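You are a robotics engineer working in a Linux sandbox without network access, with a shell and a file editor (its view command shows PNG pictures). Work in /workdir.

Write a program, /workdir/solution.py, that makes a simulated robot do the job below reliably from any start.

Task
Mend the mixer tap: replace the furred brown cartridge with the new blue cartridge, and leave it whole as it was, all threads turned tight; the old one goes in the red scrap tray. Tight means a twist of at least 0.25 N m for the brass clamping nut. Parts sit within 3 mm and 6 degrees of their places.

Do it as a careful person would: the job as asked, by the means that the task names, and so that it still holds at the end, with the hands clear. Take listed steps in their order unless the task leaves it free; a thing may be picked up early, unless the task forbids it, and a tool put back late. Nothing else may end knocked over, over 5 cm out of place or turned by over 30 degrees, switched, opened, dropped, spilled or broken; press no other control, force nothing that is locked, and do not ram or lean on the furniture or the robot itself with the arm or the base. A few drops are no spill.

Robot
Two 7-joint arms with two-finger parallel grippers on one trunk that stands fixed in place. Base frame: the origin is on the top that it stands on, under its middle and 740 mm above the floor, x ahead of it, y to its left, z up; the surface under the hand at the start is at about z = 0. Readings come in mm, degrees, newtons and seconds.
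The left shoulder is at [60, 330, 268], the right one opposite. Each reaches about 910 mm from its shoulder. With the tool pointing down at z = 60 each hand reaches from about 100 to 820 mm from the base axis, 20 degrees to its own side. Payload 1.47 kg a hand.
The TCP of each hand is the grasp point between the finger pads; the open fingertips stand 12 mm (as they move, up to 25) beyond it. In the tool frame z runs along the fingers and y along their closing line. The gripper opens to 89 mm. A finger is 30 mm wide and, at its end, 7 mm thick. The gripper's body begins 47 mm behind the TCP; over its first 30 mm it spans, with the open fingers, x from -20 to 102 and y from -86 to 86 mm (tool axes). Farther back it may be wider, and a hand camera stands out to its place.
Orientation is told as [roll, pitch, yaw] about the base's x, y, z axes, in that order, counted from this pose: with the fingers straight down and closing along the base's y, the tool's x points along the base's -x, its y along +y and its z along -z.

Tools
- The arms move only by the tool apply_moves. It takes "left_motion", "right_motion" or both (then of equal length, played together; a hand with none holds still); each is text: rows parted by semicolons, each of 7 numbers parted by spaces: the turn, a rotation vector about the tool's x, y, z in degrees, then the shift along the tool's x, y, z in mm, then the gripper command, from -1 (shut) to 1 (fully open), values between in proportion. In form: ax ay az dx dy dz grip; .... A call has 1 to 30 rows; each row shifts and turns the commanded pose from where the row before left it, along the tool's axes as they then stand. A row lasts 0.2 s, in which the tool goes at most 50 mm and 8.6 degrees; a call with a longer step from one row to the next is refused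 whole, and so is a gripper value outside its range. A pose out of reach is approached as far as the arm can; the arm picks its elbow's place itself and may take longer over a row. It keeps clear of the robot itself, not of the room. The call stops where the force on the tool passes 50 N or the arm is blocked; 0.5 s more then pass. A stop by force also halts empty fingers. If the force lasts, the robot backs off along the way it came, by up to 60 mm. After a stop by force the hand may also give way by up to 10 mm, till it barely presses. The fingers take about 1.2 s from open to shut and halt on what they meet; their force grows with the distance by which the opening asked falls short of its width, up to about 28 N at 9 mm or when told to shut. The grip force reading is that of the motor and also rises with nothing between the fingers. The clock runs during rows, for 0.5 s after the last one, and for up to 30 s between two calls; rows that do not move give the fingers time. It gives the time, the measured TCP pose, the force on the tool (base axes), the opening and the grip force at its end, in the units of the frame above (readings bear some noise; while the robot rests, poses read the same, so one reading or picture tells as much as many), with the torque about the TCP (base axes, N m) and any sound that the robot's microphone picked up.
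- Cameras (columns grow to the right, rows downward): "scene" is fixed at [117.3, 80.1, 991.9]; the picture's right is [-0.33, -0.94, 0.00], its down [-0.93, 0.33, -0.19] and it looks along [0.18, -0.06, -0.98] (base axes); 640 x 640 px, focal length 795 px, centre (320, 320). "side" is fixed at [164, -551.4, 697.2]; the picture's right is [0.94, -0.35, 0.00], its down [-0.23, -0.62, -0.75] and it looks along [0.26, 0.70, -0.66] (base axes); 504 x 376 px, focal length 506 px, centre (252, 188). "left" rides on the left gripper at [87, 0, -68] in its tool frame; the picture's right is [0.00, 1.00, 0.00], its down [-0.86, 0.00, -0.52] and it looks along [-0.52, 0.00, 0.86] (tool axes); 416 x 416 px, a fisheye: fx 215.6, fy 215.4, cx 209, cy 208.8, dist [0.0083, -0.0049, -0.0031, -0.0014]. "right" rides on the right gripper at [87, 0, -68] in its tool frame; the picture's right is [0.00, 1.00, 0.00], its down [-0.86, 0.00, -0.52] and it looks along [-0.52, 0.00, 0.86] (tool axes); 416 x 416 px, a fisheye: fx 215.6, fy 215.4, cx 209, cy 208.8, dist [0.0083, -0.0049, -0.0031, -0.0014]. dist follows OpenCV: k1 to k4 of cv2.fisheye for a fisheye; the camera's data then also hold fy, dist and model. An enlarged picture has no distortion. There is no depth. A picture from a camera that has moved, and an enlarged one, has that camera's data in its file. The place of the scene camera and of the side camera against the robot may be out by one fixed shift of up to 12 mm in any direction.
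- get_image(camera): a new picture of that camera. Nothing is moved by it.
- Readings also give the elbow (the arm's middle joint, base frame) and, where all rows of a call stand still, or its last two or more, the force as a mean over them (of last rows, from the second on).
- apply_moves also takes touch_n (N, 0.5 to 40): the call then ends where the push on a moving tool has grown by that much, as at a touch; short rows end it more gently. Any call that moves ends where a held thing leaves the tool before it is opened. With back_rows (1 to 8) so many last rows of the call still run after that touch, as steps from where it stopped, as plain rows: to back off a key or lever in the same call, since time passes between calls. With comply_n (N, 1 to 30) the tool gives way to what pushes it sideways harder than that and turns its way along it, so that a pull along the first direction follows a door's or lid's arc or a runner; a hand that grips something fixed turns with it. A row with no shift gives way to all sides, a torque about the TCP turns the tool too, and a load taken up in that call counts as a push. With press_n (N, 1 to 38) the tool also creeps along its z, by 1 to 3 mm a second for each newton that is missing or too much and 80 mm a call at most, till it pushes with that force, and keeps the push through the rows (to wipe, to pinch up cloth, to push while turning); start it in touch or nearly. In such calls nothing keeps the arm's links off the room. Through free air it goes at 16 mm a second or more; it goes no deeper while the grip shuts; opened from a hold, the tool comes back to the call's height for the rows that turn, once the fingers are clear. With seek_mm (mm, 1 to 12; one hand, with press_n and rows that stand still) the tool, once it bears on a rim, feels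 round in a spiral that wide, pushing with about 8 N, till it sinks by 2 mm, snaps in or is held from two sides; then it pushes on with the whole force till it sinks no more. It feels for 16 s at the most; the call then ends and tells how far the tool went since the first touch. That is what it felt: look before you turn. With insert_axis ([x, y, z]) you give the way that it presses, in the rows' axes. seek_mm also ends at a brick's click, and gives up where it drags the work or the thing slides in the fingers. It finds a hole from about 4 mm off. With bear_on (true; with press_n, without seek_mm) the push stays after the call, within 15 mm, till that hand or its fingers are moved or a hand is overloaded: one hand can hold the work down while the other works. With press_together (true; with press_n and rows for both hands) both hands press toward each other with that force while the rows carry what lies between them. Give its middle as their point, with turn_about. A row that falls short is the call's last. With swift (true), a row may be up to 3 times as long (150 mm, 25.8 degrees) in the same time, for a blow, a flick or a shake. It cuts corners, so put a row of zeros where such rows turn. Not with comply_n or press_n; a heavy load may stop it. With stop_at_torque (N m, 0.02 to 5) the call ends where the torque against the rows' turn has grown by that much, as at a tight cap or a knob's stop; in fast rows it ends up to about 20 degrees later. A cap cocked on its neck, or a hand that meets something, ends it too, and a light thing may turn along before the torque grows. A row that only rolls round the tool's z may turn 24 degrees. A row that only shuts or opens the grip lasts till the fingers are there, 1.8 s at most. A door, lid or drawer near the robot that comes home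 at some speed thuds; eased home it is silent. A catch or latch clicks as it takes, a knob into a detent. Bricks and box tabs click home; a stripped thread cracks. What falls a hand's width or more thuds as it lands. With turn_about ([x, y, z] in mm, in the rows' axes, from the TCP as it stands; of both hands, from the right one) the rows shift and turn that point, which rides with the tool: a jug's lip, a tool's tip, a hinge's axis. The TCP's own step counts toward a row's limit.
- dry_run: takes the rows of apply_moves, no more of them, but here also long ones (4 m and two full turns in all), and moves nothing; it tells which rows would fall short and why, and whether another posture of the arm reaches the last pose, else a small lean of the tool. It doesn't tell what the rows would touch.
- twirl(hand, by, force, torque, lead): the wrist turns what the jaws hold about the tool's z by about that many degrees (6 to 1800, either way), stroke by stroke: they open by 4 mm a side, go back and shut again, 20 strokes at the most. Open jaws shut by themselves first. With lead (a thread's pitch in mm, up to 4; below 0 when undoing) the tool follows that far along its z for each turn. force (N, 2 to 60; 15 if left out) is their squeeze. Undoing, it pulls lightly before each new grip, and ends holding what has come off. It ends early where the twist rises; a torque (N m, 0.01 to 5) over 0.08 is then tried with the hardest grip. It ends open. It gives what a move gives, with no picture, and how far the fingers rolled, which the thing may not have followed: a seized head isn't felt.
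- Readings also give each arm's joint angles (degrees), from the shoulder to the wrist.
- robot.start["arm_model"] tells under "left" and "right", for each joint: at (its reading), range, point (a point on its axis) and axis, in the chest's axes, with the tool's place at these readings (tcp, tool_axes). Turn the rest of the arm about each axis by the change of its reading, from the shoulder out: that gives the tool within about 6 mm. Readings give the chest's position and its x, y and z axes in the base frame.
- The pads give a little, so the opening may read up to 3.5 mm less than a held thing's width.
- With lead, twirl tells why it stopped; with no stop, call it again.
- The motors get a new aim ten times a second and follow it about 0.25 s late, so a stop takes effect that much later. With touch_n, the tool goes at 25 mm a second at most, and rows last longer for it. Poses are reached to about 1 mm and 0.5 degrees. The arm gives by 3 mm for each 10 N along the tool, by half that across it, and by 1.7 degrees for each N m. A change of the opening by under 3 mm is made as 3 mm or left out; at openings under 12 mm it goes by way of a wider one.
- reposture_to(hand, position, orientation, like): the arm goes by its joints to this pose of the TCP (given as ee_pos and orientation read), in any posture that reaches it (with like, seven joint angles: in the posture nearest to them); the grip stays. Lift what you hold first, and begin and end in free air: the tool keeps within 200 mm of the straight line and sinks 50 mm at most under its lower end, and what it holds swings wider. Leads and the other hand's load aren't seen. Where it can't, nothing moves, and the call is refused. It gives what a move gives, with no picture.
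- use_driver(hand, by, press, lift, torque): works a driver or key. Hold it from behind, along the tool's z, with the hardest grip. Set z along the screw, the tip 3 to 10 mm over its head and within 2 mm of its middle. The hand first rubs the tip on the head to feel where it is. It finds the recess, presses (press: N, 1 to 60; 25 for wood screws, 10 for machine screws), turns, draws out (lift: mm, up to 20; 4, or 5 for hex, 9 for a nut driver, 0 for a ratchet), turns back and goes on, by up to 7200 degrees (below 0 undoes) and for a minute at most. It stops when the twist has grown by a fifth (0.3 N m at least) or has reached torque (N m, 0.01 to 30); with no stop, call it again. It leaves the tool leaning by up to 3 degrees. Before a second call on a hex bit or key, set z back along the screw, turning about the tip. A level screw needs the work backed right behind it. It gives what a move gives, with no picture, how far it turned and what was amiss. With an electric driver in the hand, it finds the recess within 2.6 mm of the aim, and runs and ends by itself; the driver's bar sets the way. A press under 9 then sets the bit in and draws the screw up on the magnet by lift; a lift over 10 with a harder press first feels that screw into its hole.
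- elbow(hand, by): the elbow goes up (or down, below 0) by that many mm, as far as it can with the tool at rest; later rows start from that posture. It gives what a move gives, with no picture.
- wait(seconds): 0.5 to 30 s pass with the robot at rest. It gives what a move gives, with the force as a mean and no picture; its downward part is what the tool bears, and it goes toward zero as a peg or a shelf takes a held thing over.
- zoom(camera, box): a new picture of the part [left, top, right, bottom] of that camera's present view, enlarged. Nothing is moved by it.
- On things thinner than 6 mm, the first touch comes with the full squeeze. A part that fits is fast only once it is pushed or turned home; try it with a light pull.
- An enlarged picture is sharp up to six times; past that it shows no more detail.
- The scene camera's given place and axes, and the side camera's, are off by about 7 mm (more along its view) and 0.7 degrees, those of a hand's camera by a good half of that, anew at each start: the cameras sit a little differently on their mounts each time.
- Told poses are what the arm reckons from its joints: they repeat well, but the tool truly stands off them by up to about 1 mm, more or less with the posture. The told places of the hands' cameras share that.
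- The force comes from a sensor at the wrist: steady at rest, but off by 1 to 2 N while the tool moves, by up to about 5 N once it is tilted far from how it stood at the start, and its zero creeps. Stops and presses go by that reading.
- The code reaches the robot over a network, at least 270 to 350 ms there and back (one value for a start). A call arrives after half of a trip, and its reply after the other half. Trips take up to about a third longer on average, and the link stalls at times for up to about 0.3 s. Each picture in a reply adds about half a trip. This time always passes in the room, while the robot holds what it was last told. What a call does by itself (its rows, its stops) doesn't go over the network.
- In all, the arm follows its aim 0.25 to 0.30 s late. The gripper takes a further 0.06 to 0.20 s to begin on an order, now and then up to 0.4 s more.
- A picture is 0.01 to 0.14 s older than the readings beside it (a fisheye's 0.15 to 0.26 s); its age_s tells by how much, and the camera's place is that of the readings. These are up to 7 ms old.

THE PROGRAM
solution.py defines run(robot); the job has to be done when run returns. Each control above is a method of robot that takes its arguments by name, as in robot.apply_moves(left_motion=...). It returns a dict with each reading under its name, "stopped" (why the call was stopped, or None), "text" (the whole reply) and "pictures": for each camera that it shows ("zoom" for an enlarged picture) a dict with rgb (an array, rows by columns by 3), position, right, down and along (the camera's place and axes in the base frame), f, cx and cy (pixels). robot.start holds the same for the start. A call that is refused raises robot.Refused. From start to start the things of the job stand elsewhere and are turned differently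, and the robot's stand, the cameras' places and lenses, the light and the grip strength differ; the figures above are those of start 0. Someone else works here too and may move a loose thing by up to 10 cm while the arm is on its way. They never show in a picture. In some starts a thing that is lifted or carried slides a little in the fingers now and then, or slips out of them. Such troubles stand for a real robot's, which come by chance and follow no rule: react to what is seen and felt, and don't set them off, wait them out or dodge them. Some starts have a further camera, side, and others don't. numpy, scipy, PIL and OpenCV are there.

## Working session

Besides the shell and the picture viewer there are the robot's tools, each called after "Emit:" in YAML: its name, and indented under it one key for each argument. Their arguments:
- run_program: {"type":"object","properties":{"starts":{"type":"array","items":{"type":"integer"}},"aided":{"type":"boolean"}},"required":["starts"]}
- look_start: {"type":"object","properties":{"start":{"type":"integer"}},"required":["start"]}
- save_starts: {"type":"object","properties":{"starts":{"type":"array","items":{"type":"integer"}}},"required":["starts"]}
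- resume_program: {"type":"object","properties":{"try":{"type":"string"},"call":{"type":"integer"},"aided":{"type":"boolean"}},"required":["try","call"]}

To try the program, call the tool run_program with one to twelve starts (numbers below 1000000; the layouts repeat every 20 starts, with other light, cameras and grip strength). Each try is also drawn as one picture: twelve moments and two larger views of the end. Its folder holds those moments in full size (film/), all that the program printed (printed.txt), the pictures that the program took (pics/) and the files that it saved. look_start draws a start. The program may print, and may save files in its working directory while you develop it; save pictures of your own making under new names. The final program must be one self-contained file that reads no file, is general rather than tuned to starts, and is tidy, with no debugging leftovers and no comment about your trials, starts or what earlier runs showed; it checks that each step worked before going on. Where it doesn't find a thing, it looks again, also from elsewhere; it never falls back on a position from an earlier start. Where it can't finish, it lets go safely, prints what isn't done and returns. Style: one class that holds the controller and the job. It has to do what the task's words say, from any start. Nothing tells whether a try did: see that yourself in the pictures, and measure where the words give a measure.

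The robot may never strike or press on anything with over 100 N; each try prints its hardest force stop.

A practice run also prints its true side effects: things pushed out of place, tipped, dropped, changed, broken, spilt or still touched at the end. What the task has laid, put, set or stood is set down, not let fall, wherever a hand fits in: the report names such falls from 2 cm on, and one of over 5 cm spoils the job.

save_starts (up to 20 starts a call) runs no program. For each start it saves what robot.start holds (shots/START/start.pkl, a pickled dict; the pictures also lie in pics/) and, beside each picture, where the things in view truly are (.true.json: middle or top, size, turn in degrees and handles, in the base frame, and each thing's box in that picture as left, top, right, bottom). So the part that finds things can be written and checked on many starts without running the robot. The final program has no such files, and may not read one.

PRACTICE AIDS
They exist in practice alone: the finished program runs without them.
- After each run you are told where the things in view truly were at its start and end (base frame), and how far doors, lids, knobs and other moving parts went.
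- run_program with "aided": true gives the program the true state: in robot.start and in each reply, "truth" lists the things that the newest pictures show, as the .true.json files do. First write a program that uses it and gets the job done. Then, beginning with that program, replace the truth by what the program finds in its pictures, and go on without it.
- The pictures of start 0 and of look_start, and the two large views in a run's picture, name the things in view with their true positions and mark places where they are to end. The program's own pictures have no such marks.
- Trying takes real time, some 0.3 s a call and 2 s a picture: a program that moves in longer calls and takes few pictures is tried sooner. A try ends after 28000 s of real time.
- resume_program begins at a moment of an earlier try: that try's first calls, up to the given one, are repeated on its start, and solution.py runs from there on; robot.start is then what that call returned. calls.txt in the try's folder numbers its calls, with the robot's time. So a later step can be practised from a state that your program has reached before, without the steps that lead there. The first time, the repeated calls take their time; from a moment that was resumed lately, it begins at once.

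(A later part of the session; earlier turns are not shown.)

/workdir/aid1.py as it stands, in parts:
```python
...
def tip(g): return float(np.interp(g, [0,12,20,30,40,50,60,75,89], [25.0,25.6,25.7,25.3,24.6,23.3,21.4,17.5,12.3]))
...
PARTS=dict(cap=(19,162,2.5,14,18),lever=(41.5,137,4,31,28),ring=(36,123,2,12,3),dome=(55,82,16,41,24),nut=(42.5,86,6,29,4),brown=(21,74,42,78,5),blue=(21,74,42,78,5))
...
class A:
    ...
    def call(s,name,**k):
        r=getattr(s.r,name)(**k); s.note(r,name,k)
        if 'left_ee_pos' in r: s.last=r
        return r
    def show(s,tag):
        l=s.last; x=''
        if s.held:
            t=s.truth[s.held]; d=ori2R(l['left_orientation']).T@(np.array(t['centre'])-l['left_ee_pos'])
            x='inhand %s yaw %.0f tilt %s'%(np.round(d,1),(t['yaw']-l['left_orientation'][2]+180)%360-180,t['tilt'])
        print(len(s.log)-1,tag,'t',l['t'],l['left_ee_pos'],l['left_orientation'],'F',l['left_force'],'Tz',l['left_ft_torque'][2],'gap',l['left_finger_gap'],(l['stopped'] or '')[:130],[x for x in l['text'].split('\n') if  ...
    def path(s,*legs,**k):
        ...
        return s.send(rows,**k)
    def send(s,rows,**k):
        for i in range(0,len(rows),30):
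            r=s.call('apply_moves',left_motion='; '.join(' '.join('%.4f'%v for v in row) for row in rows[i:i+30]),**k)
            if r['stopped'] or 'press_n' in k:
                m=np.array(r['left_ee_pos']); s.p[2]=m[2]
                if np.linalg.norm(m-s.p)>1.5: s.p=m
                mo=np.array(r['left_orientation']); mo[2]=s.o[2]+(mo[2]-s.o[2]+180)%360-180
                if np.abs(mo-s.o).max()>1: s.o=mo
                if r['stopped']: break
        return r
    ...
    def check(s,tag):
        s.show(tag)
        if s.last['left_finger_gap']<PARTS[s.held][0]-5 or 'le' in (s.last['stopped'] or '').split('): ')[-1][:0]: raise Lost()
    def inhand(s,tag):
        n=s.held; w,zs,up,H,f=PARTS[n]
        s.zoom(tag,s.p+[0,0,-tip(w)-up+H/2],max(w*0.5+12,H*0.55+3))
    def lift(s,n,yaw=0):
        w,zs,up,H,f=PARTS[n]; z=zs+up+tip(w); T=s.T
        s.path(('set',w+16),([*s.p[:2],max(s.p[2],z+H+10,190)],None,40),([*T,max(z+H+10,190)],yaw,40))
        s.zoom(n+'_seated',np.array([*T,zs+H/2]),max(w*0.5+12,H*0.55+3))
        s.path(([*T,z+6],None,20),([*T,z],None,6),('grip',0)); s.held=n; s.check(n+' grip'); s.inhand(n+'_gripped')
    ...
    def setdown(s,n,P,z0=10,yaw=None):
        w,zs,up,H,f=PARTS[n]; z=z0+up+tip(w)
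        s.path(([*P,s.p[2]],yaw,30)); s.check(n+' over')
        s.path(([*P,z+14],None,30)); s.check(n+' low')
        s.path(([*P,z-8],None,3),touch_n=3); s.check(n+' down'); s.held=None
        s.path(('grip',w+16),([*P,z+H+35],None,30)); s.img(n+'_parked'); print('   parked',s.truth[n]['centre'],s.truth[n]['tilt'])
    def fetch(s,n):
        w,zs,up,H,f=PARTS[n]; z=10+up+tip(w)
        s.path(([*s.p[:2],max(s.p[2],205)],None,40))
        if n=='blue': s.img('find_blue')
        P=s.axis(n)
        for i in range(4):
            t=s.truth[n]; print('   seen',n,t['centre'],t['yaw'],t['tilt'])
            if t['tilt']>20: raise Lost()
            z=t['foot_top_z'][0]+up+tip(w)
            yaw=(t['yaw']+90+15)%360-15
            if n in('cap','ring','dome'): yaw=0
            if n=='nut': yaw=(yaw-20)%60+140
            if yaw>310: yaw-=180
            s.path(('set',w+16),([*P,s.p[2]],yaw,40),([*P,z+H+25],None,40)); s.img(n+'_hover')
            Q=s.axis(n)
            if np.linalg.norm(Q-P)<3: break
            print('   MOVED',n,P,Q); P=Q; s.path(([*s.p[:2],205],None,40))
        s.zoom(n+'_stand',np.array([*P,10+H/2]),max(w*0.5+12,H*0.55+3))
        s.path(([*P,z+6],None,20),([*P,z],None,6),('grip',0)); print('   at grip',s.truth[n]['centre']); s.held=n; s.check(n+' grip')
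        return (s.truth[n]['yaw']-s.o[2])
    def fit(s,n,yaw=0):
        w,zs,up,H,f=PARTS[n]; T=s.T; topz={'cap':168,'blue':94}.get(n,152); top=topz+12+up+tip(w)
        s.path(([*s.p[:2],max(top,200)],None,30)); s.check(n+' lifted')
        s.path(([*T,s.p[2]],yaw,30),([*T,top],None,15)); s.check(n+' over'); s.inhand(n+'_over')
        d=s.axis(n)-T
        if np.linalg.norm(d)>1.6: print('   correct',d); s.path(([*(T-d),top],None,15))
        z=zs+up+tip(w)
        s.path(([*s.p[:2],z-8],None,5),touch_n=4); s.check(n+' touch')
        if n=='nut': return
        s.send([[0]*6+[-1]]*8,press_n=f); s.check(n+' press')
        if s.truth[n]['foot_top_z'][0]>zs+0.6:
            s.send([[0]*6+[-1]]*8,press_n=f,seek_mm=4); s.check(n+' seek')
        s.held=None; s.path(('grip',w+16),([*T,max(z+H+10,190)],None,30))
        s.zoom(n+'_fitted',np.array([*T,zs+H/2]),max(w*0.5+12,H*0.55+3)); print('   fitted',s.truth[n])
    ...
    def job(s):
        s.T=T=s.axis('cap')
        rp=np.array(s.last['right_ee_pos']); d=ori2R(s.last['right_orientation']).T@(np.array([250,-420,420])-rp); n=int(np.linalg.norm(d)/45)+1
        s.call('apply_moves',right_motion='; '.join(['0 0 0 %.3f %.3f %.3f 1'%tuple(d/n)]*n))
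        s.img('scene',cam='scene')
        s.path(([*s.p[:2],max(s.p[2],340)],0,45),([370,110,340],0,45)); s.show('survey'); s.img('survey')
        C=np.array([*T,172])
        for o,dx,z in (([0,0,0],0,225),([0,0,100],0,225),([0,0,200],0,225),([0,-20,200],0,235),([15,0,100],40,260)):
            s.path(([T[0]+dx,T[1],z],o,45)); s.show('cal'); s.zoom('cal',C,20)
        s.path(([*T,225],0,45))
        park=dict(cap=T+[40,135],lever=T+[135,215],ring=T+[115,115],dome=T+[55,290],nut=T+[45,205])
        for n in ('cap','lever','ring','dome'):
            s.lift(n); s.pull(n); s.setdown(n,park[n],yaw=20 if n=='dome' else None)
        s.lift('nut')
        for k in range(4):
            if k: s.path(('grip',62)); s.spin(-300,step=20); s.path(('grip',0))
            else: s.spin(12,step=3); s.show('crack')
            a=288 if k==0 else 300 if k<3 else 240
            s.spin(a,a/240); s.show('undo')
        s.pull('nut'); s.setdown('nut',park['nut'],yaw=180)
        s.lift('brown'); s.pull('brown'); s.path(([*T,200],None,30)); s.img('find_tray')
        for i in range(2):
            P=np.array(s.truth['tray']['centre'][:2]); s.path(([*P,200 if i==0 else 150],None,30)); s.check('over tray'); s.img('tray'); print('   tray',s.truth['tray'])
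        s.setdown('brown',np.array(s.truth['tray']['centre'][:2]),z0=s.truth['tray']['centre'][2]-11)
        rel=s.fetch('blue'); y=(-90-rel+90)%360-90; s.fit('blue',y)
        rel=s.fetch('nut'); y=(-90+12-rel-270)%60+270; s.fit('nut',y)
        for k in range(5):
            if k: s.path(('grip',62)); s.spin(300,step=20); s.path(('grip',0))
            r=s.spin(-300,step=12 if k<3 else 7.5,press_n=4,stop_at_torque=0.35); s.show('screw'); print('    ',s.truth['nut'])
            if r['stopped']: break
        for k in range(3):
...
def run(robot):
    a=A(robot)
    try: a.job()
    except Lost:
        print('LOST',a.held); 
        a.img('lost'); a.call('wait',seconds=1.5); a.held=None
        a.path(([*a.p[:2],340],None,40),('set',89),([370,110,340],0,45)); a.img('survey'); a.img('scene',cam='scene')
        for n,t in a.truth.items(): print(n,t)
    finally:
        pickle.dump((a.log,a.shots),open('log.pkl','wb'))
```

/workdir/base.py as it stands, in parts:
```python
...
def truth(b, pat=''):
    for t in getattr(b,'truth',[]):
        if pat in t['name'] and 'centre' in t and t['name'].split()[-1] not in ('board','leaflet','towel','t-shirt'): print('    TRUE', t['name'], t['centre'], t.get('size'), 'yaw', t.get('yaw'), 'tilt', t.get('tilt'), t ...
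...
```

```bash
cd /workdir; python3 - <<'E'
s=open('aid1.py').read()
old=s[s.index("            if r['stopped'] or 'press_n' in k:"):s.index("        return r\n    def keep")]
new='''            last=i+30>=len(rows) or r['stopped']
            if 'out of reach' in r['text']: print('REACH',[l for l in r['text'].split('\\n') if 'reach' in l])
            if last:
                m=np.array(r['left_ee_pos']); mo=np.array(r['left_orientation']); mo[2]=s.o[2]+(mo[2]-s.o[2]+180)%360-180
                if r['stopped'] and abs(mo[2]-s.o[2])>5: mo[2]=o_before+(mo[2]-o_before+ (330 if s.o[2]<o_before else 30))%360-(330 if s.o[2]<o_before else 30)
                e=m-s.p
                if r['stopped'] or 'press_n' in k: s.p[2]=m[2]; e[2]=0
                if np.abs(r['left_force']).max()<3 or r['stopped']: s.p=s.p+e*np.where(np.abs(e)>1.0,1,0.3)
                eo=mo-s.o; s.o=s.o+eo*np.where(np.abs(eo)>0.8,1,0.2)
                s.yaw_seen=s.o[2]
                break
'''
s=s.replace(old,new).replace("    def send(s,rows,**k):\n","    def send(s,rows,**k):\n        o_before=getattr(s,'yaw_seen',0)\n")
s=s.replace("""        s.path(([*s.p[:2],max(s.p[2],340)],0,45),([370,110,340],0,45)); s.show('survey')""","""        if s.last['left_joint angles'][0]<20:
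            s.path(([*s.p[:2],420],0,45))
            r=s.call('reposture_to',hand='left',position=[360,260,420],orientation=[0,0,0],like=[65,-42,-30,115,-20,100,-140]); print(r['text'])
            s.p=np.array(r['left_ee_pos']); s.o=np.array(r['left_orientation'])
        s.path(([*s.p[:2],max(s.p[2],340)],0,45),([370,110,340],0,45)); s.show('survey')""")
s=s.replace("park=dict(cap=T+[40,135],lever=T+[135,215],ring=T+[115,115],dome=T+[55,290],nut=T+[45,205])","park=dict(cap=T+[130,205],lever=T+[130,135],ring=T+[60,205],dome=T+[55,285],nut=T+[130,280])")
s=s.replace("s.setdown(n,park[n],yaw=20 if n=='dome' else None)","s.setdown(n,park[n],yaw=0 if n=='lever' else 20)")
s=s.replace("s.setdown('nut',park['nut'],yaw=180)","s.setdown('nut',park['nut'],yaw=30)")
s=s.replace("if n in('cap','ring','dome'): yaw=0","if n in('cap','ring','dome'): yaw=20")
s=s.replace("if n=='nut': yaw=(yaw-20)%60+140","if n=='nut': yaw=(yaw-10)%60+10")
s=s.replace("        s.path(([*T,s.p[2]],yaw,30),([*T,top],None,15)); s.check(n+' over'); s.inhand(n+'_over')","        s.inhand(n+'_lifted'); s.path(([*T,s.p[2]],yaw,30),([*T,top],None,15)); s.check(n+' over'); s.inhand(n+'_over')")
s=s.replace("        z=zs+up+tip(w)\n        s.path(([*s.p[:2],z-8]","        z=zs+s.p[2]-s.truth[n]['foot_top_z'][0]\n        s.path(([*s.p[:2],z-8]")
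s=s.replace("""        print('LOST',a.held); """,'''        print('LOST',a.held, a.last['text'].split('\\n')[-3:]); ''')
s=s.replace("s.path(([*P,200 if i==0 else 150],None,30))","s.path(([*P,200 if i==0 else 150],90 if P[0]<200 else 0,30))")
s=s.replace("f=PARTS[n]; z=10+up+tip(w)\n        s.path(([*s.p[:2],max(s.p[2],205)],None,40))","f=PARTS[n]; z=10+up+tip(w)\n        s.path(([*s.p[:2],max(s.p[2],205)],None,40))")
open('aid2.py','w').write(s)
E
cp aid2.py solution.py; python3 -c "import solution"
```

```text
(no output)
```

Emit:
run_program:
  starts: [2,5,6,7,8,9,10,11,12,13,14,15]
  aided: true

```text
start 2: the program ran to its end; ended at 413 s after 199 calls; force stops 0; side effects: none; picture: runs/016_start2/film.png
truly, at the start (base frame, mm): new blue cartridge middle [308.0, 26.0, 49.0], turned 30.0 degrees; yellow limit ring middle [305.0, 185.0, 129.0], turned -90.0 degrees; chrome dome cover middle [305.0, 185.0, 102.0], turned -90.0 degrees; chrome tap lever middle [276.0, 185.0, 152.0], turned -90.0 degrees; black lever cap middle [305.0, 185.0, 169.0], turned -90.0 degrees; red scrap tray top [181.0, -19.0, 12.0], turned -62.0 degrees; tap body middle [281.0, 185.0, 52.0], turned -90.0 degrees; teal work t-shirt middle [361.0, 644.0, 46.0], its own corners (two of the hem, then the upper outer ends) [[404.0, 742.0, 2.0], [385.0, 710.0, 1.0], [321.0, 740.0, 31.0], [336.0, 740.0, 4.0]], the middle of its top edge [339.0, 585.0, 79.0], 12% lying open; tap leaflet middle [598.0, 186.0, 133.0], turned -90.0 degrees; tap service board middle [340.0, 185.0, 5.0], turned -90.0 degrees; red scrap tray middle [179.0, -19.0, 23.0], turned -62.0 degrees
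truly, at the end (base frame, mm): new blue cartridge middle [303.0, 184.0, 113.0], turned -90.0 degrees; yellow limit ring middle [305.0, 184.0, 129.0], turned -90.0 degrees; chrome dome cover middle [305.0, 185.0, 102.0], turned -91.0 degrees; chrome tap lever middle [277.0, 185.0, 152.0], turned -90.0 degrees; black lever cap middle [305.0, 185.0, 169.0], turned -90.0 degrees; furred brown cartridge middle [174.0, -21.0, 50.0], turned 0.0 degrees; red scrap tray top [180.0, -19.0, 12.0], turned -63.0 degrees; tap body middle [282.0, 185.0, 52.0], turned -90.0 degrees; tap service board middle [340.0, 185.0, 5.0], turned -90.0 degrees; tap leaflet middle [598.0, 186.0, 133.0], turned -90.0 degrees; red scrap tray middle [179.0, -19.0, 23.0], turned -63.0 degrees; orange towel middle [342.0, -270.0, 23.0], its own corners [[318.0, -314.0, 3.0], [451.0, -385.0, 11.0], [455.0, -319.0, 25.0], [205.0, -258.0, 3.0]], 26% lying open
 on the row's lin  inhand [ 0.1 -0.6 19.6] yaw -90 tilt 0
170 ring press t 364.6 [305.2, 184.6, 148.6] [0.0, -0.1, 0.1] F [-1.1, -0.2, 2.9] Tz 0.01 gap 36.0   inhand [ 0.2 -0.6 19.6] yaw -90 tilt 0
   fitted {'name': 'yellow limit ring', 'centre': [305.0, 184.0, 129.0], 'size': [36.0, 36.0, 12.0], 'yaw': -90.0, 'tilt': 0, 'foot_top_z': [123.0, 135.0]}
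   seen lever [407.0, 320.0, 26.0] -90.0 0
   at grip [407.0, 319.0, 26.0]
177 lever grip t 375.9 [435.8, 319.3, 37.8] [-0.2, 0.0, 0.1] F [0.7, -1.1, 0.0] Tz -0.01 gap 41.5   inhand [28.8 -0.2 11.8] yaw -91 tilt 0
178 lever lifted t 378.0 [435.4, 319.9, 199.6] [-0.1, 0.1, 0.0] F [-0.2, -0.9, -1.2] Tz -0.01 gap 41.5   inhand [28.4  0.1 11.6] yaw -91 tilt 0
180 lever over t 381.2 [304.4, 185.0, 192.3] [0.0, 0.0, 0.6] F [-0.1, -0.8, -1.3] Tz 0.0 gap 41.5   inhand [28.4  0.3 12.3] yaw -91 tilt 0
182 lever touch t 384.2 [305.2, 185.1, 165.8] [0.0, 0.0, 0.6] F [-0.5, -0.6, 0.4] Tz 0.0 gap 41.5 stopped in row 7 (left hand): the force on the tool changed by as much as was asked; the commanded pose now lies on the row's line  inhand [28.2  0.2 12.8] yaw -91 tilt 0
183 lever press t 386.7 [307.1, 185.1, 158.8] [-0.1, -0.4, 0.7] F [-5.8, 6.3, 23.0] Tz 0.01 gap 41.5  ['heard: snap'] inhand [30.1  0.3  6.6] yaw -91 tilt 0
   fitted {'name': 'chrome tap lever', 'centre': [277.0, 185.0, 152.0], 'size': [42.0, 99.0, 31.0], 'yaw': -90.0, 'tilt': 0, 'foot_top_z': [137.0, 168.0]}
   seen cap [436.0, 390.0, 17.0] -70.0 0
   at grip [436.0, 390.0, 17.0]
190 cap grip t 397.8 [435.0, 389.8, 37.6] [0.0, 0.1, 20.1] F [-0.1, -0.8, -0.1] Tz -0.01 gap 18.8   inhand [-1.  -0.2 20.6] yaw -90 tilt 0
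191 cap lifted t 400.0 [435.4, 390.0, 208.5] [0.0, 0.1, 20.0] F [-0.5, -0.9, -0.4] Tz -0.01 gap 18.8   inhand [-0.6 -0.2 20.5] yaw -90 tilt 0
193 cap over t 403.6 [305.2, 185.0, 208.9] [-0.1, 0.1, 0.1] F [0.0, -0.6, -0.3] Tz -0.01 gap 18.8   inhand [-0.8  0.  19.9] yaw -90 tilt 0
195 cap touch t 406.1 [304.8, 184.7, 193.3] [-0.1, 0.3, 0.1] F [-1.6, 0.2, -0.8] Tz 0.0 gap 18.8 stopped in row 5 (left hand): the force on the tool changed by as much as was asked; the commanded pose now lies on the row's line  inhand [-1.3  0.3 20.3] yaw -90 tilt 0
196 cap press t 408.7 [304.8, 185.1, 188.6] [0.0, 0.4, 0.2] F [-11.2, 6.1, 18.5] Tz 0.0 gap 18.8  ['heard: snap'] inhand [-0.3 -0.1 19.6] yaw -90 tilt 0
   fitted {'name': 'black lever cap', 'centre': [305.0, 185.0, 169.0], 'size': [19.0, 19.0, 14.0], 'yaw': -90.0, 'tilt': 0, 'foot_top_z': [162.0, 176.0]}

start 5: the program ran to its end; ended at 420 s after 206 calls; force stops 0; side effects: none; picture: runs/016_start5/film.png
truly, at the start (base frame, mm): new blue cartridge middle [328.0, 78.0, 49.0], turned 58.0 degrees; yellow limit ring middle [305.0, 185.0, 129.0], turned -90.0 degrees; chrome dome cover middle [305.0, 185.0, 102.0], turned -90.0 degrees; chrome tap lever middle [276.0, 185.0, 152.0], turned -90.0 degrees; black lever cap middle [305.0, 185.0, 169.0], turned -90.0 degrees; red scrap tray top [191.0, -11.0, 13.0], turned 166.0 degrees; tap leaflet middle [612.0, 169.0, 133.0], turned -90.0 degrees; tap body middle [281.0, 185.0, 52.0], turned -90.0 degrees; teal work t-shirt middle [361.0, 644.0, 46.0], its own corners (two of the hem, then the upper outer ends) [[404.0, 742.0, 2.0], [385.0, 710.0, 1.0], [321.0, 740.0, 31.0], [336.0, 740.0, 4.0]], the middle of its top edge [339.0, 585.0,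 79.0], 12% lying open; tap service board middle [340.0, 185.0, 5.0], turned -90.0 degrees; red scrap tray middle [190.0, -11.0, 24.0], turned 166.0 degrees
truly, at the end (base frame, mm): new blue cartridge middle [304.0, 185.0, 113.0], turned -89.0 degrees; yellow limit ring middle [305.0, 184.0, 129.0], turned -90.0 degrees; chrome dome cover middle [305.0, 185.0, 102.0], turned -82.0 degrees; chrome tap lever middle [277.0, 185.0, 152.0], turned -90.0 degrees; black lever cap middle [305.0, 185.0, 169.0], turned -103.0 degrees; furred brown cartridge middle [178.0, -13.0, 51.0], turned 0.0 degrees; red scrap tray top [191.0, -11.0, 13.0], turned 166.0 degrees; tap body middle [282.0, 185.0, 52.0], turned -90.0 degrees; tap service board middle [340.0, 185.0, 5.0], turned -90.0 degrees; red scrap tray middle [189.0, -11.0, 24.0], turned 166.0 degrees; tap leaflet middle [612.0, 169.0, 133.0], turned -90.0 degrees; orange towel middle [342.0, -270.0, 23.0], its own corners [[318.0, -314.0, 3.0], [451.0, -385.0, 11.0], [455.0, -319.0, 25.0], [205.0, -258.0, 3.0]], 26% lying open
.3] F [0.0, 0.9, 1.3] Tz 0.0 gap 36.0 stopped in row 8 (left hand): it sank and bears again, or is held from two sides; the commanded pose is now the measured one  inhand [ 0.6  0.2 20.4] yaw -90 tilt 0
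   fitted {'name': 'yellow limit ring', 'centre': [305.0, 184.0, 129.0], 'size': [36.0, 36.0, 12.0], 'yaw': -90.0, 'tilt': 0, 'foot_top_z': [123.0, 135.0]}
   seen lever [407.0, 320.0, 26.0] -90.0 0
   at grip [407.0, 320.0, 26.0]
184 lever grip t 385.2 [435.4, 320.2, 37.8] [-0.1, 0.3, 0.1] F [-0.5, 0.1, 0.2] Tz 0.0 gap 41.5   inhand [28.3 -0.1 11.9] yaw -90 tilt 0
185 lever lifted t 387.2 [434.5, 320.0, 199.1] [0.0, 0.3, 0.1] F [-0.3, -0.3, -1.1] Tz -0.01 gap 41.5   inhand [28.4  0.  12.2] yaw -90 tilt 0
187 lever over t 390.2 [305.4, 184.7, 192.7] [-0.1, 0.3, 0.1] F [-0.1, 0.0, -1.1] Tz 0.0 gap 41.5   inhand [28.3  0.4 12.8] yaw -90 tilt 0
189 lever touch t 393.0 [305.6, 185.2, 165.6] [-0.1, 0.3, 0.1] F [-1.4, 0.5, 1.1] Tz 0.0 gap 41.5 stopped in row 8 (left hand): the force on the tool changed by as much as was asked; the commanded pose now lies on the row's line  inhand [28.5 -0.1 12.7] yaw -90 tilt 0
190 lever press t 395.5 [307.6, 184.9, 158.2] [-0.1, 0.0, 0.2] F [-6.6, 7.7, 22.2] Tz 0.0 gap 41.5  ['heard: snap'] inhand [30.6  0.2  6.2] yaw -90 tilt 0
   fitted {'name': 'chrome tap lever', 'centre': [277.0, 185.0, 152.0], 'size': [42.0, 99.0, 31.0], 'yaw': -90.0, 'tilt': 0, 'foot_top_z': [137.0, 168.0]}
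   seen cap [435.0, 390.0, 17.0] -83.0 0
   at grip [435.0, 390.0, 18.0]
197 cap grip t 405.7 [435.3, 389.7, 38.0] [0.3, 0.2, 19.7] F [-0.1, 0.2, -0.1] Tz 0.0 gap 18.7   inhand [ 0.1  0.3 20. ] yaw -103 tilt 0
198 cap lifted t 407.8 [435.0, 390.0, 208.0] [0.3, 0.0, 19.8] F [-0.3, -0.3, -0.3] Tz -0.01 gap 18.7   inhand [ 0.  -0.1 21. ] yaw -103 tilt 0
200 cap over t 411.1 [305.4, 184.5, 207.9] [-0.1, 0.1, -0.2] F [-0.2, 0.0, 0.1] Tz 0.0 gap 18.7   inhand [ 0.4  0.5 20.9] yaw -103 tilt 1
202 cap touch t 413.6 [305.6, 184.7, 190.3] [0.0, 0.1, -0.1] F [-0.4, 0.2, 1.2] Tz 0.0 gap 18.7 stopped in row 6 (left hand): the force on the tool changed by as much as was asked; the commanded pose now lies on the row's line  inhand [ 0.6  0.3 20.3] yaw -103 tilt 1
203 cap press t 416.1 [305.8, 184.9, 188.8] [0.0, 0.0, -0.1] F [-7.1, 4.5, 17.8] Tz 0.0 gap 18.7  ['heard: snap'] inhand [ 0.8  0.1 19.8] yaw -103 tilt 0
   fitted {'name': 'black lever cap', 'centre': [305.0, 185.0, 169.0], 'size': [19.0, 19.0, 14.0], 'yaw': -103.0, 'tilt': 0, 'foot_top_z': [162.0, 176.0]}

start 6: the program ran to its end; ended at 437 s after 203 calls; force stops 0; side effects: none; picture: runs/016_start6/film.png
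truly, at the start (base frame, mm): new blue cartridge middle [204.0, 34.0, 49.0], turned -83.0 degrees; yellow limit ring middle [305.0, 135.0, 129.0], turned -90.0 degrees; chrome dome cover middle [305.0, 135.0, 102.0], turned -90.0 degrees; chrome tap lever middle [276.0, 135.0, 152.0], turned -90.0 degrees; black lever cap middle [305.0, 135.0, 169.0], turned -90.0 degrees; red scrap tray top [330.0, -127.0, 14.0], turned -90.0 degrees; tap body middle [281.0, 135.0, 52.0], turned -90.0 degrees; red scrap tray middle [330.0, -127.0, 25.0], turned -90.0 degrees; tap service board middle [340.0, 135.0, 5.0], turned -90.0 degrees; tap leaflet middle [607.0, 130.0, 133.0], turned -93.0 degrees
truly, at the end (base frame, mm): new blue cartridge middle [303.0, 135.0, 113.0], turned -92.0 degrees; yellow limit ring middle [306.0, 135.0, 129.0], turned -90.0 degrees; chrome dome cover middle [305.0, 135.0, 102.0], turned -90.0 degrees; chrome tap lever middle [277.0, 136.0, 152.0], turned -91.0 degrees; black lever cap middle [305.0, 135.0, 169.0], turned -91.0 degrees; furred brown cartridge middle [329.0, -128.0, 53.0], turned -90.0 degrees; red scrap tray top [330.0, -127.0, 14.0], turned -90.0 degrees; tap body middle [282.0, 135.0, 52.0], turned -90.0 degrees; tap service board middle [340.0, 135.0, 5.0], turned -90.0 degrees; tap leaflet middle [607.0, 130.0, 133.0], turned -93.0 degrees; red scrap tray middle [330.0, -127.0, 25.0], turned -90.0 degrees; orange towel middle [342.0, -319.0, 23.0], its own corners [[318.0, -363.0, 3.0], [451.0, -435.0, 11.0], [455.0, -369.0, 25.0], [205.0, -308.0, 3.0]], 26% lying open
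the row's lin  inhand [ 0.6  0.2 19.5] yaw -90 tilt 0
174 ring press t 387.5 [305.7, 134.7, 148.5] [0.1, -0.1, 0.0] F [-0.5, 0.0, 3.1] Tz -0.02 gap 36.0   inhand [-0.3  0.3 19.5] yaw -90 tilt 0
   fitted {'name': 'yellow limit ring', 'centre': [305.0, 135.0, 129.0], 'size': [36.0, 36.0, 12.0], 'yaw': -90.0, 'tilt': 0, 'foot_top_z': [123.0, 135.0]}
   seen lever [407.0, 269.0, 26.0] -90.0 0
   at grip [407.0, 268.0, 26.0]
181 lever grip t 398.2 [435.4, 268.2, 38.0] [0.0, -0.1, 0.0] F [0.1, -0.4, 0.4] Tz -0.02 gap 41.6   inhand [28.4 -0.2 12. ] yaw -90 tilt 0
182 lever lifted t 400.3 [435.4, 269.4, 200.3] [0.1, -0.1, 0.0] F [0.4, -0.8, -0.8] Tz -0.01 gap 41.6   inhand [28.4  0.6 12.3] yaw -90 tilt 0
184 lever over t 403.5 [305.0, 134.3, 193.0] [0.1, -0.1, -0.1] F [0.1, -0.4, -0.7] Tz -0.02 gap 41.6   inhand [28.  -0.4 13. ] yaw -90 tilt 0
186 lever touch t 406.1 [305.7, 134.7, 177.9] [0.0, -0.1, 0.0] F [0.1, -0.7, -0.9] Tz -0.02 gap 41.6 stopped in row 5 (left hand): the force on the tool changed by as much as was asked; the commanded pose now lies on the row's line  inhand [27.7  0.3 12.9] yaw -90 tilt 0
187 lever press t 408.6 [306.8, 135.1, 160.7] [-0.1, -0.2, 0.1] F [-5.9, 8.3, 21.4] Tz 0.0 gap 41.6  ['heard: snap'] inhand [29.8  1.   6.6] yaw -91 tilt 3
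   fitted {'name': 'chrome tap lever', 'centre': [277.0, 136.0, 152.0], 'size': [42.0, 99.0, 31.0], 'yaw': -91.0, 'tilt': 0, 'foot_top_z': [137.0, 168.0]}
   seen cap [436.0, 339.0, 17.0] -71.0 0
   at grip [436.0, 338.0, 17.0]
194 cap grip t 420.8 [436.5, 338.3, 38.7] [0.1, 0.2, 19.9] F [0.1, -0.6, 0.9] Tz -0.02 gap 19.3   inhand [ 0.5 -0.1 21.7] yaw -91 tilt 3
195 cap lifted t 423.1 [436.3, 338.5, 208.6] [0.1, 0.2, 19.9] F [0.0, -0.8, 0.1] Tz -0.02 gap 19.3   inhand [ 0.4 -0.4 21.6] yaw -91 tilt 3
197 cap over t 427.4 [304.7, 135.7, 208.7] [0.1, -0.1, 0.0] F [0.0, -0.7, 0.2] Tz -0.02 gap 19.3   inhand [-0.3 -0.7 21.7] yaw -91 tilt 3
199 cap touch t 430.3 [305.7, 135.3, 190.0] [0.2, -0.1, 0.0] F [0.6, -1.5, -1.7] Tz -0.01 gap 19.3 stopped in row 6 (left hand): the force on the tool changed by as much as was asked; the commanded pose now lies on the row's line ['heard: snap'] inhand [ 0.7 -0.4 21. ] yaw -91 tilt 2
200 cap press t 432.8 [306.0, 135.1, 189.5] [-0.1, -0.1, 0.0] F [-7.3, 2.8, 16.4] Tz -0.01 gap 18.7   inhand [ 1.  -0.1 20.5] yaw -91 tilt 0
   fitted {'name': 'black lever cap', 'centre': [305.0, 135.0, 169.0], 'size': [19.0, 19.0, 14.0], 'yaw': -91.0, 'tilt': 0, 'foot_top_z': [162.0, 176.0]}

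start 7: the program ran to its end; ended at 377 s after 197 calls; force stops 0; side effects: none; picture: runs/016_start7/film.png
truly, at the start (base frame, mm): new blue cartridge middle [278.0, -66.0, 49.0], turned -102.0 degrees; yellow limit ring middle [255.0, 85.0, 129.0], turned -90.0 degrees; chrome dome cover middle [255.0, 85.0, 102.0], turned -90.0 degrees; chrome tap lever middle [226.0, 85.0, 152.0], turned -90.0 degrees; black lever cap middle [255.0, 85.0, 169.0], turned -90.0 degrees; red scrap tray top [174.0, -88.0, 14.0], turned -33.0 degrees; red scrap tray middle [174.0, -88.0, 25.0], turned -33.0 degrees; tap body middle [231.0, 85.0, 52.0], turned -90.0 degrees; tap service board middle [290.0, 85.0, 5.0], turned -90.0 degrees; tap leaflet middle [562.0, 137.0, 133.0], turned -91.0 degrees; orange towel middle [292.0, -369.0, 23.0], its own corners [[268.0, -413.0, 3.0], [401.0, -485.0, 11.0], [405.0, -419.0, 25.0], [155.0, -358.0, 3.0]], 26% lying open
truly, at the end (base frame, mm): new blue cartridge middle [254.0, 85.0, 113.0], turned -90.0 degrees; yellow limit ring middle [256.0, 84.0, 129.0], turned -91.0 degrees; chrome dome cover middle [255.0, 85.0, 102.0], turned -90.0 degrees; chrome tap lever middle [227.0, 85.0, 152.0], turned -90.0 degrees; black lever cap middle [255.0, 85.0, 169.0], turned -89.0 degrees; furred brown cartridge middle [174.0, -90.0, 53.0], turned 0.0 degrees; red scrap tray top [174.0, -88.0, 14.0], turned -33.0 degrees; tap body middle [232.0, 85.0, 52.0], turned -90.0 degrees; tap service board middle [290.0, 85.0, 5.0], turned -90.0 degrees; red scrap tray middle [174.0, -88.0, 25.0], turned -33.0 degrees; tap leaflet middle [562.0, 137.0, 133.0], turned -91.0 degrees; orange towel middle [292.0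, -369.0, 23.0], its own corners [[268.0, -413.0, 3.0], [401.0, -485.0, 11.0], [405.0, -419.0, 25.0], [155.0, -358.0, 3.0]], 26% lying open
ded pose now lies on the row's lin  inhand [-0.5 -0.5 20.3] yaw -91 tilt 0
168 ring press t 330.4 [255.5, 84.5, 149.3] [0.0, -0.1, 0.0] F [-0.8, 0.8, 3.5] Tz 0.0 gap 36.0   inhand [-0.5 -0.5 20.3] yaw -91 tilt 0
   fitted {'name': 'yellow limit ring', 'centre': [256.0, 84.0, 129.0], 'size': [36.0, 36.0, 12.0], 'yaw': -91.0, 'tilt': 0, 'foot_top_z': [123.0, 135.0]}
   seen lever [358.0, 220.0, 26.0] -90.0 0
   at grip [358.0, 220.0, 26.0]
175 lever grip t 341.0 [386.8, 219.8, 37.9] [0.0, -0.1, 0.0] F [-0.1, -0.1, 0.7] Tz -0.01 gap 41.5   inhand [28.8  0.2 11.8] yaw -90 tilt 0
176 lever lifted t 343.8 [386.4, 220.2, 199.8] [0.0, 0.0, 0.0] F [0.1, -0.4, -0.6] Tz 0.0 gap 41.5   inhand [29.4 -0.2 11.8] yaw -90 tilt 0
178 lever over t 346.6 [255.1, 84.9, 193.3] [-0.1, 0.0, 0.0] F [0.1, -0.3, -0.4] Tz 0.0 gap 41.5   inhand [29.1  0.1 12.3] yaw -90 tilt 0
180 lever touch t 349.0 [255.8, 84.9, 176.4] [0.0, 0.0, 0.0] F [0.4, -0.1, -0.5] Tz -0.02 gap 41.5 stopped in row 6 (left hand): the force on the tool changed by as much as was asked; the commanded pose now lies on the row's line  inhand [28.8  0.1 12.4] yaw -90 tilt 0
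181 lever press t 351.4 [256.6, 85.1, 160.9] [0.0, -0.2, 0.1] F [-5.2, 10.3, 23.3] Tz -0.01 gap 41.5  ['heard: snap'] inhand [29.6 -0.   8.8] yaw -90 tilt 0
   fitted {'name': 'chrome tap lever', 'centre': [227.0, 85.0, 152.0], 'size': [42.0, 99.0, 31.0], 'yaw': -90.0, 'tilt': 0, 'foot_top_z': [137.0, 168.0]}
   seen cap [386.0, 290.0, 17.0] -70.0 0
   at grip [386.0, 289.0, 17.0]
188 cap grip t 362.2 [386.8, 289.4, 38.1] [0.1, 0.2, 19.9] F [0.1, -0.1, 0.6] Tz 0.0 gap 19.2   inhand [ 0.8 -0.1 21.1] yaw -90 tilt 2
189 cap lifted t 364.2 [386.0, 289.9, 207.9] [0.1, 0.2, 20.0] F [0.0, 0.0, 0.6] Tz -0.01 gap 19.2   inhand [ 0.2 -0.9 20.9] yaw -90 tilt 2
191 cap over t 368.1 [255.9, 85.7, 207.9] [-0.2, 0.0, 0.3] F [0.2, -0.2, 0.6] Tz -0.01 gap 19.2   inhand [ 0.9 -0.6 20.9] yaw -89 tilt 2
193 cap touch t 370.6 [255.9, 85.0, 191.0] [-0.2, 0.0, 0.3] F [-0.1, 0.5, 2.3] Tz -0.01 gap 19.2 stopped in row 6 (left hand): the force on the tool changed by as much as was asked; the commanded pose now lies on the row's line  inhand [ 0.9  0.1 21. ] yaw -89 tilt 2
194 cap press t 373.0 [255.8, 85.1, 189.3] [-0.2, 0.0, 0.3] F [-5.6, 7.2, 17.7] Tz -0.02 gap 18.8  ['heard: snap'] inhand [ 0.8 -0.  20.3] yaw -89 tilt 0
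   fitted {'name': 'black lever cap', 'centre': [255.0, 85.0, 169.0], 'size': [19.0, 19.0, 14.0], 'yaw': -89.0, 'tilt': 0, 'foot_top_z': [162.0, 176.0]}

start 8: the program ran to its end; ended at 412 s after 193 calls; force stops 0; side effects: none; picture: runs/016_start8/film.png
truly, at the start (base frame, mm): new blue cartridge middle [313.0, 71.0, 49.0], turned 96.0 degrees; yellow limit ring middle [305.0, 185.0, 129.0], turned -90.0 degrees; chrome dome cover middle [305.0, 185.0, 102.0], turned -90.0 degrees; chrome tap lever middle [276.0, 185.0, 152.0], turned -90.0 degrees; black lever cap middle [305.0, 185.0, 169.0], turned -90.0 degrees; red scrap tray top [330.0, -77.0, 14.0], turned -90.0 degrees; tap body middle [281.0, 185.0, 52.0], turned -90.0 degrees; tap service board middle [340.0, 185.0, 5.0], turned -90.0 degrees; tap leaflet middle [605.0, 175.0, 133.0], turned -90.0 degrees; teal work t-shirt middle [361.0, 644.0, 46.0], its own corners (two of the hem, then the upper outer ends) [[404.0, 742.0, 2.0], [385.0, 710.0, 1.0], [321.0, 740.0, 31.0], [336.0, 740.0, 4.0]], the middle of its top edge [339.0, 585.0, 79.0], 12% lying open; red scrap tray middle [330.0, -77.0, 25.0], turned -90.0 degrees
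truly, at the end (base frame, mm): new blue cartridge middle [303.0, 186.0, 113.0], turned -91.0 degrees; yellow limit ring middle [306.0, 185.0, 129.0], turned -89.0 degrees; chrome dome cover middle [305.0, 185.0, 102.0], turned -89.0 degrees; chrome tap lever middle [390.0, 316.0, 27.0], turned -50.0 degrees; black lever cap middle [436.0, 390.0, 17.0], turned -70.0 degrees; furred brown cartridge middle [328.0, -77.0, 53.0], turned -89.0 degrees; red scrap tray top [330.0, -77.0, 14.0], turned -90.0 degrees; tap body middle [281.0, 185.0, 52.0], turned -90.0 degrees; tap service board middle [340.0, 185.0, 5.0], turned -90.0 degrees; tap leaflet middle [605.0, 175.0, 133.0], turned -90.0 degrees; red scrap tray middle [330.0, -77.0, 25.0], turned -90.0 degrees; orange towel middle [342.0, -270.0, 23.0], its own corners [[318.0, -314.0, 3.0], [451.0, -385.0, 11.0], [455.0, -319.0, 25.0], [205.0, -258.0, 3.0]], 26% lying open
se now lies on the row's line  inhand [ 0.2 -0.7 20.5] yaw -89 tilt 1
179 ring press t 387.5 [304.6, 184.9, 163.5] [0.0, -0.2, 0.0] F [0.1, 0.4, 3.2] Tz 0.0 gap 36.0   inhand [-0.3 -0.9 20.5] yaw -89 tilt 1
180 ring seek t 392.6 [305.4, 186.1, 149.8] [-0.2, 0.3, 0.0] F [0.1, 0.2, 0.8] Tz 0.01 gap 36.0 stopped in row 8 (left hand): it sank and bears again, or is held from two sides; the commanded pose is now the measured one  inhand [ 0.3 -1.  20.8] yaw -89 tilt 1
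   fitted {'name': 'yellow limit ring', 'centre': [306.0, 185.0, 129.0], 'size': [36.0, 36.0, 12.0], 'yaw': -89.0, 'tilt': 0, 'foot_top_z': [123.0, 135.0]}
   seen lever [406.0, 319.0, 26.0] -90.0 0
   at grip [406.0, 319.0, 26.0]
187 lever grip t 402.9 [434.0, 318.7, 37.9] [0.2, 0.3, 0.1] F [0.4, -0.3, 0.3] Tz 0.0 gap 41.6   inhand [27.9  0.3 12. ] yaw -90 tilt 0
188 lever lifted t 405.1 [434.2, 318.6, 200.2] [-0.1, 0.1, 0.1] F [0.5, 0.4, 0.0] Tz -0.01 gap 9.2 stopped in row 6 (left hand): the held thing left the tool; the commanded pose is now the measured one  inhand [ 54.9 -17.2 170.3] yaw 40 tilt 145
LOST lever ['chest position: [-0.1, -0.0, 267.8]', 'chest axes: [[1.0, 0.0, 0.0], [0.0, 1.0, 0.0], [0.0, 0.0, 1.0]]', 'stopped in row 6 (left hand): the held thing left the tool; the commanded pose is now the measured one']
blue {'name': 'new blue cartridge', 'centre': [303.0, 186.0, 113.0], 'size': [30.0, 33.0, 78.0], 'yaw': -91.0, 'tilt': 0, 'foot_top_z': [74.0, 152.0]}
ring {'name': 'yellow limit ring', 'centre': [306.0, 185.0, 129.0], 'size': [36.0, 36.0, 12.0], 'yaw': -89.0, 'tilt': 0, 'foot_top_z': [123.0, 135.0]}
dome {'name': 'chrome dome cover', 'centre': [305.0, 185.0, 102.0], 'size': [55.0, 55.0, 40.0], 'yaw': -89.0, 'tilt': 0, 'foot_top_z': [82.0, 123.0]}
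lever {'name': 'chrome tap lever', 'centre': [390.0, 316.0, 27.0], 'size': [42.0, 99.0, 31.0], 'yaw': -50.0, 'tilt': 88, 'foot_top_z': [-1.0, 55.0]}
cap {'name': 'black lever cap', 'centre': [436.0, 390.0, 17.0], 'size': [19.0, 19.0, 14.0], 'yaw': -70.0, 'tilt': 0, 'foot_top_z': [10.0, 24.0]}
tray {'name': 'red scrap tray', 'centre': [330.0, -77.0, 25.0], 'size': [110.0, 90.0, 30.0], 'yaw': -90.0, 'tilt': 0, 'foot_top_z': [10.0, 40.0]}
brown {'name': 'furred brown cartridge', 'centre': [328.0, -77.0, 53.0], 'size': [30.0, 33.0, 78.0], 'yaw': -89.0, 'tilt': 0, 'foot_top_z': [14.0, 93.0]}
nut {'name': 'brass clamping nut', 'centre': [305.0, 185.0, 100.0], 'size': [43.0, 49.0, 29.0], 'yaw': 84.0, 'tilt': 0, 'foot_top_z': [86.0, 115.0]}

start 9: the program ran to its end; ended at 418 s after 200 calls; force stops 0; side effects: none; picture: runs/016_start9/film.png
truly, at the start (base frame, mm): new blue cartridge middle [202.0, -35.0, 49.0], turned 48.0 degrees; yellow limit ring middle [305.0, 135.0, 129.0], turned -90.0 degrees; chrome dome cover middle [305.0, 135.0, 102.0], turned -90.0 degrees; chrome tap lever middle [276.0, 135.0, 152.0], turned -90.0 degrees; black lever cap middle [305.0, 135.0, 169.0], turned -90.0 degrees; red scrap tray top [330.0, -127.0, 14.0], turned -90.0 degrees; red scrap tray middle [330.0, -127.0, 25.0], turned -90.0 degrees; tap body middle [281.0, 135.0, 52.0], turned -90.0 degrees; tap service board middle [340.0, 135.0, 5.0], turned -90.0 degrees; orange towel middle [342.0, -319.0, 23.0], its own corners [[318.0, -363.0, 3.0], [451.0, -435.0, 11.0], [455.0, -369.0, 25.0], [205.0, -308.0, 3.0]], 26% lying open; tap leaflet middle [597.0, 104.0, 133.0], turned -91.0 degrees
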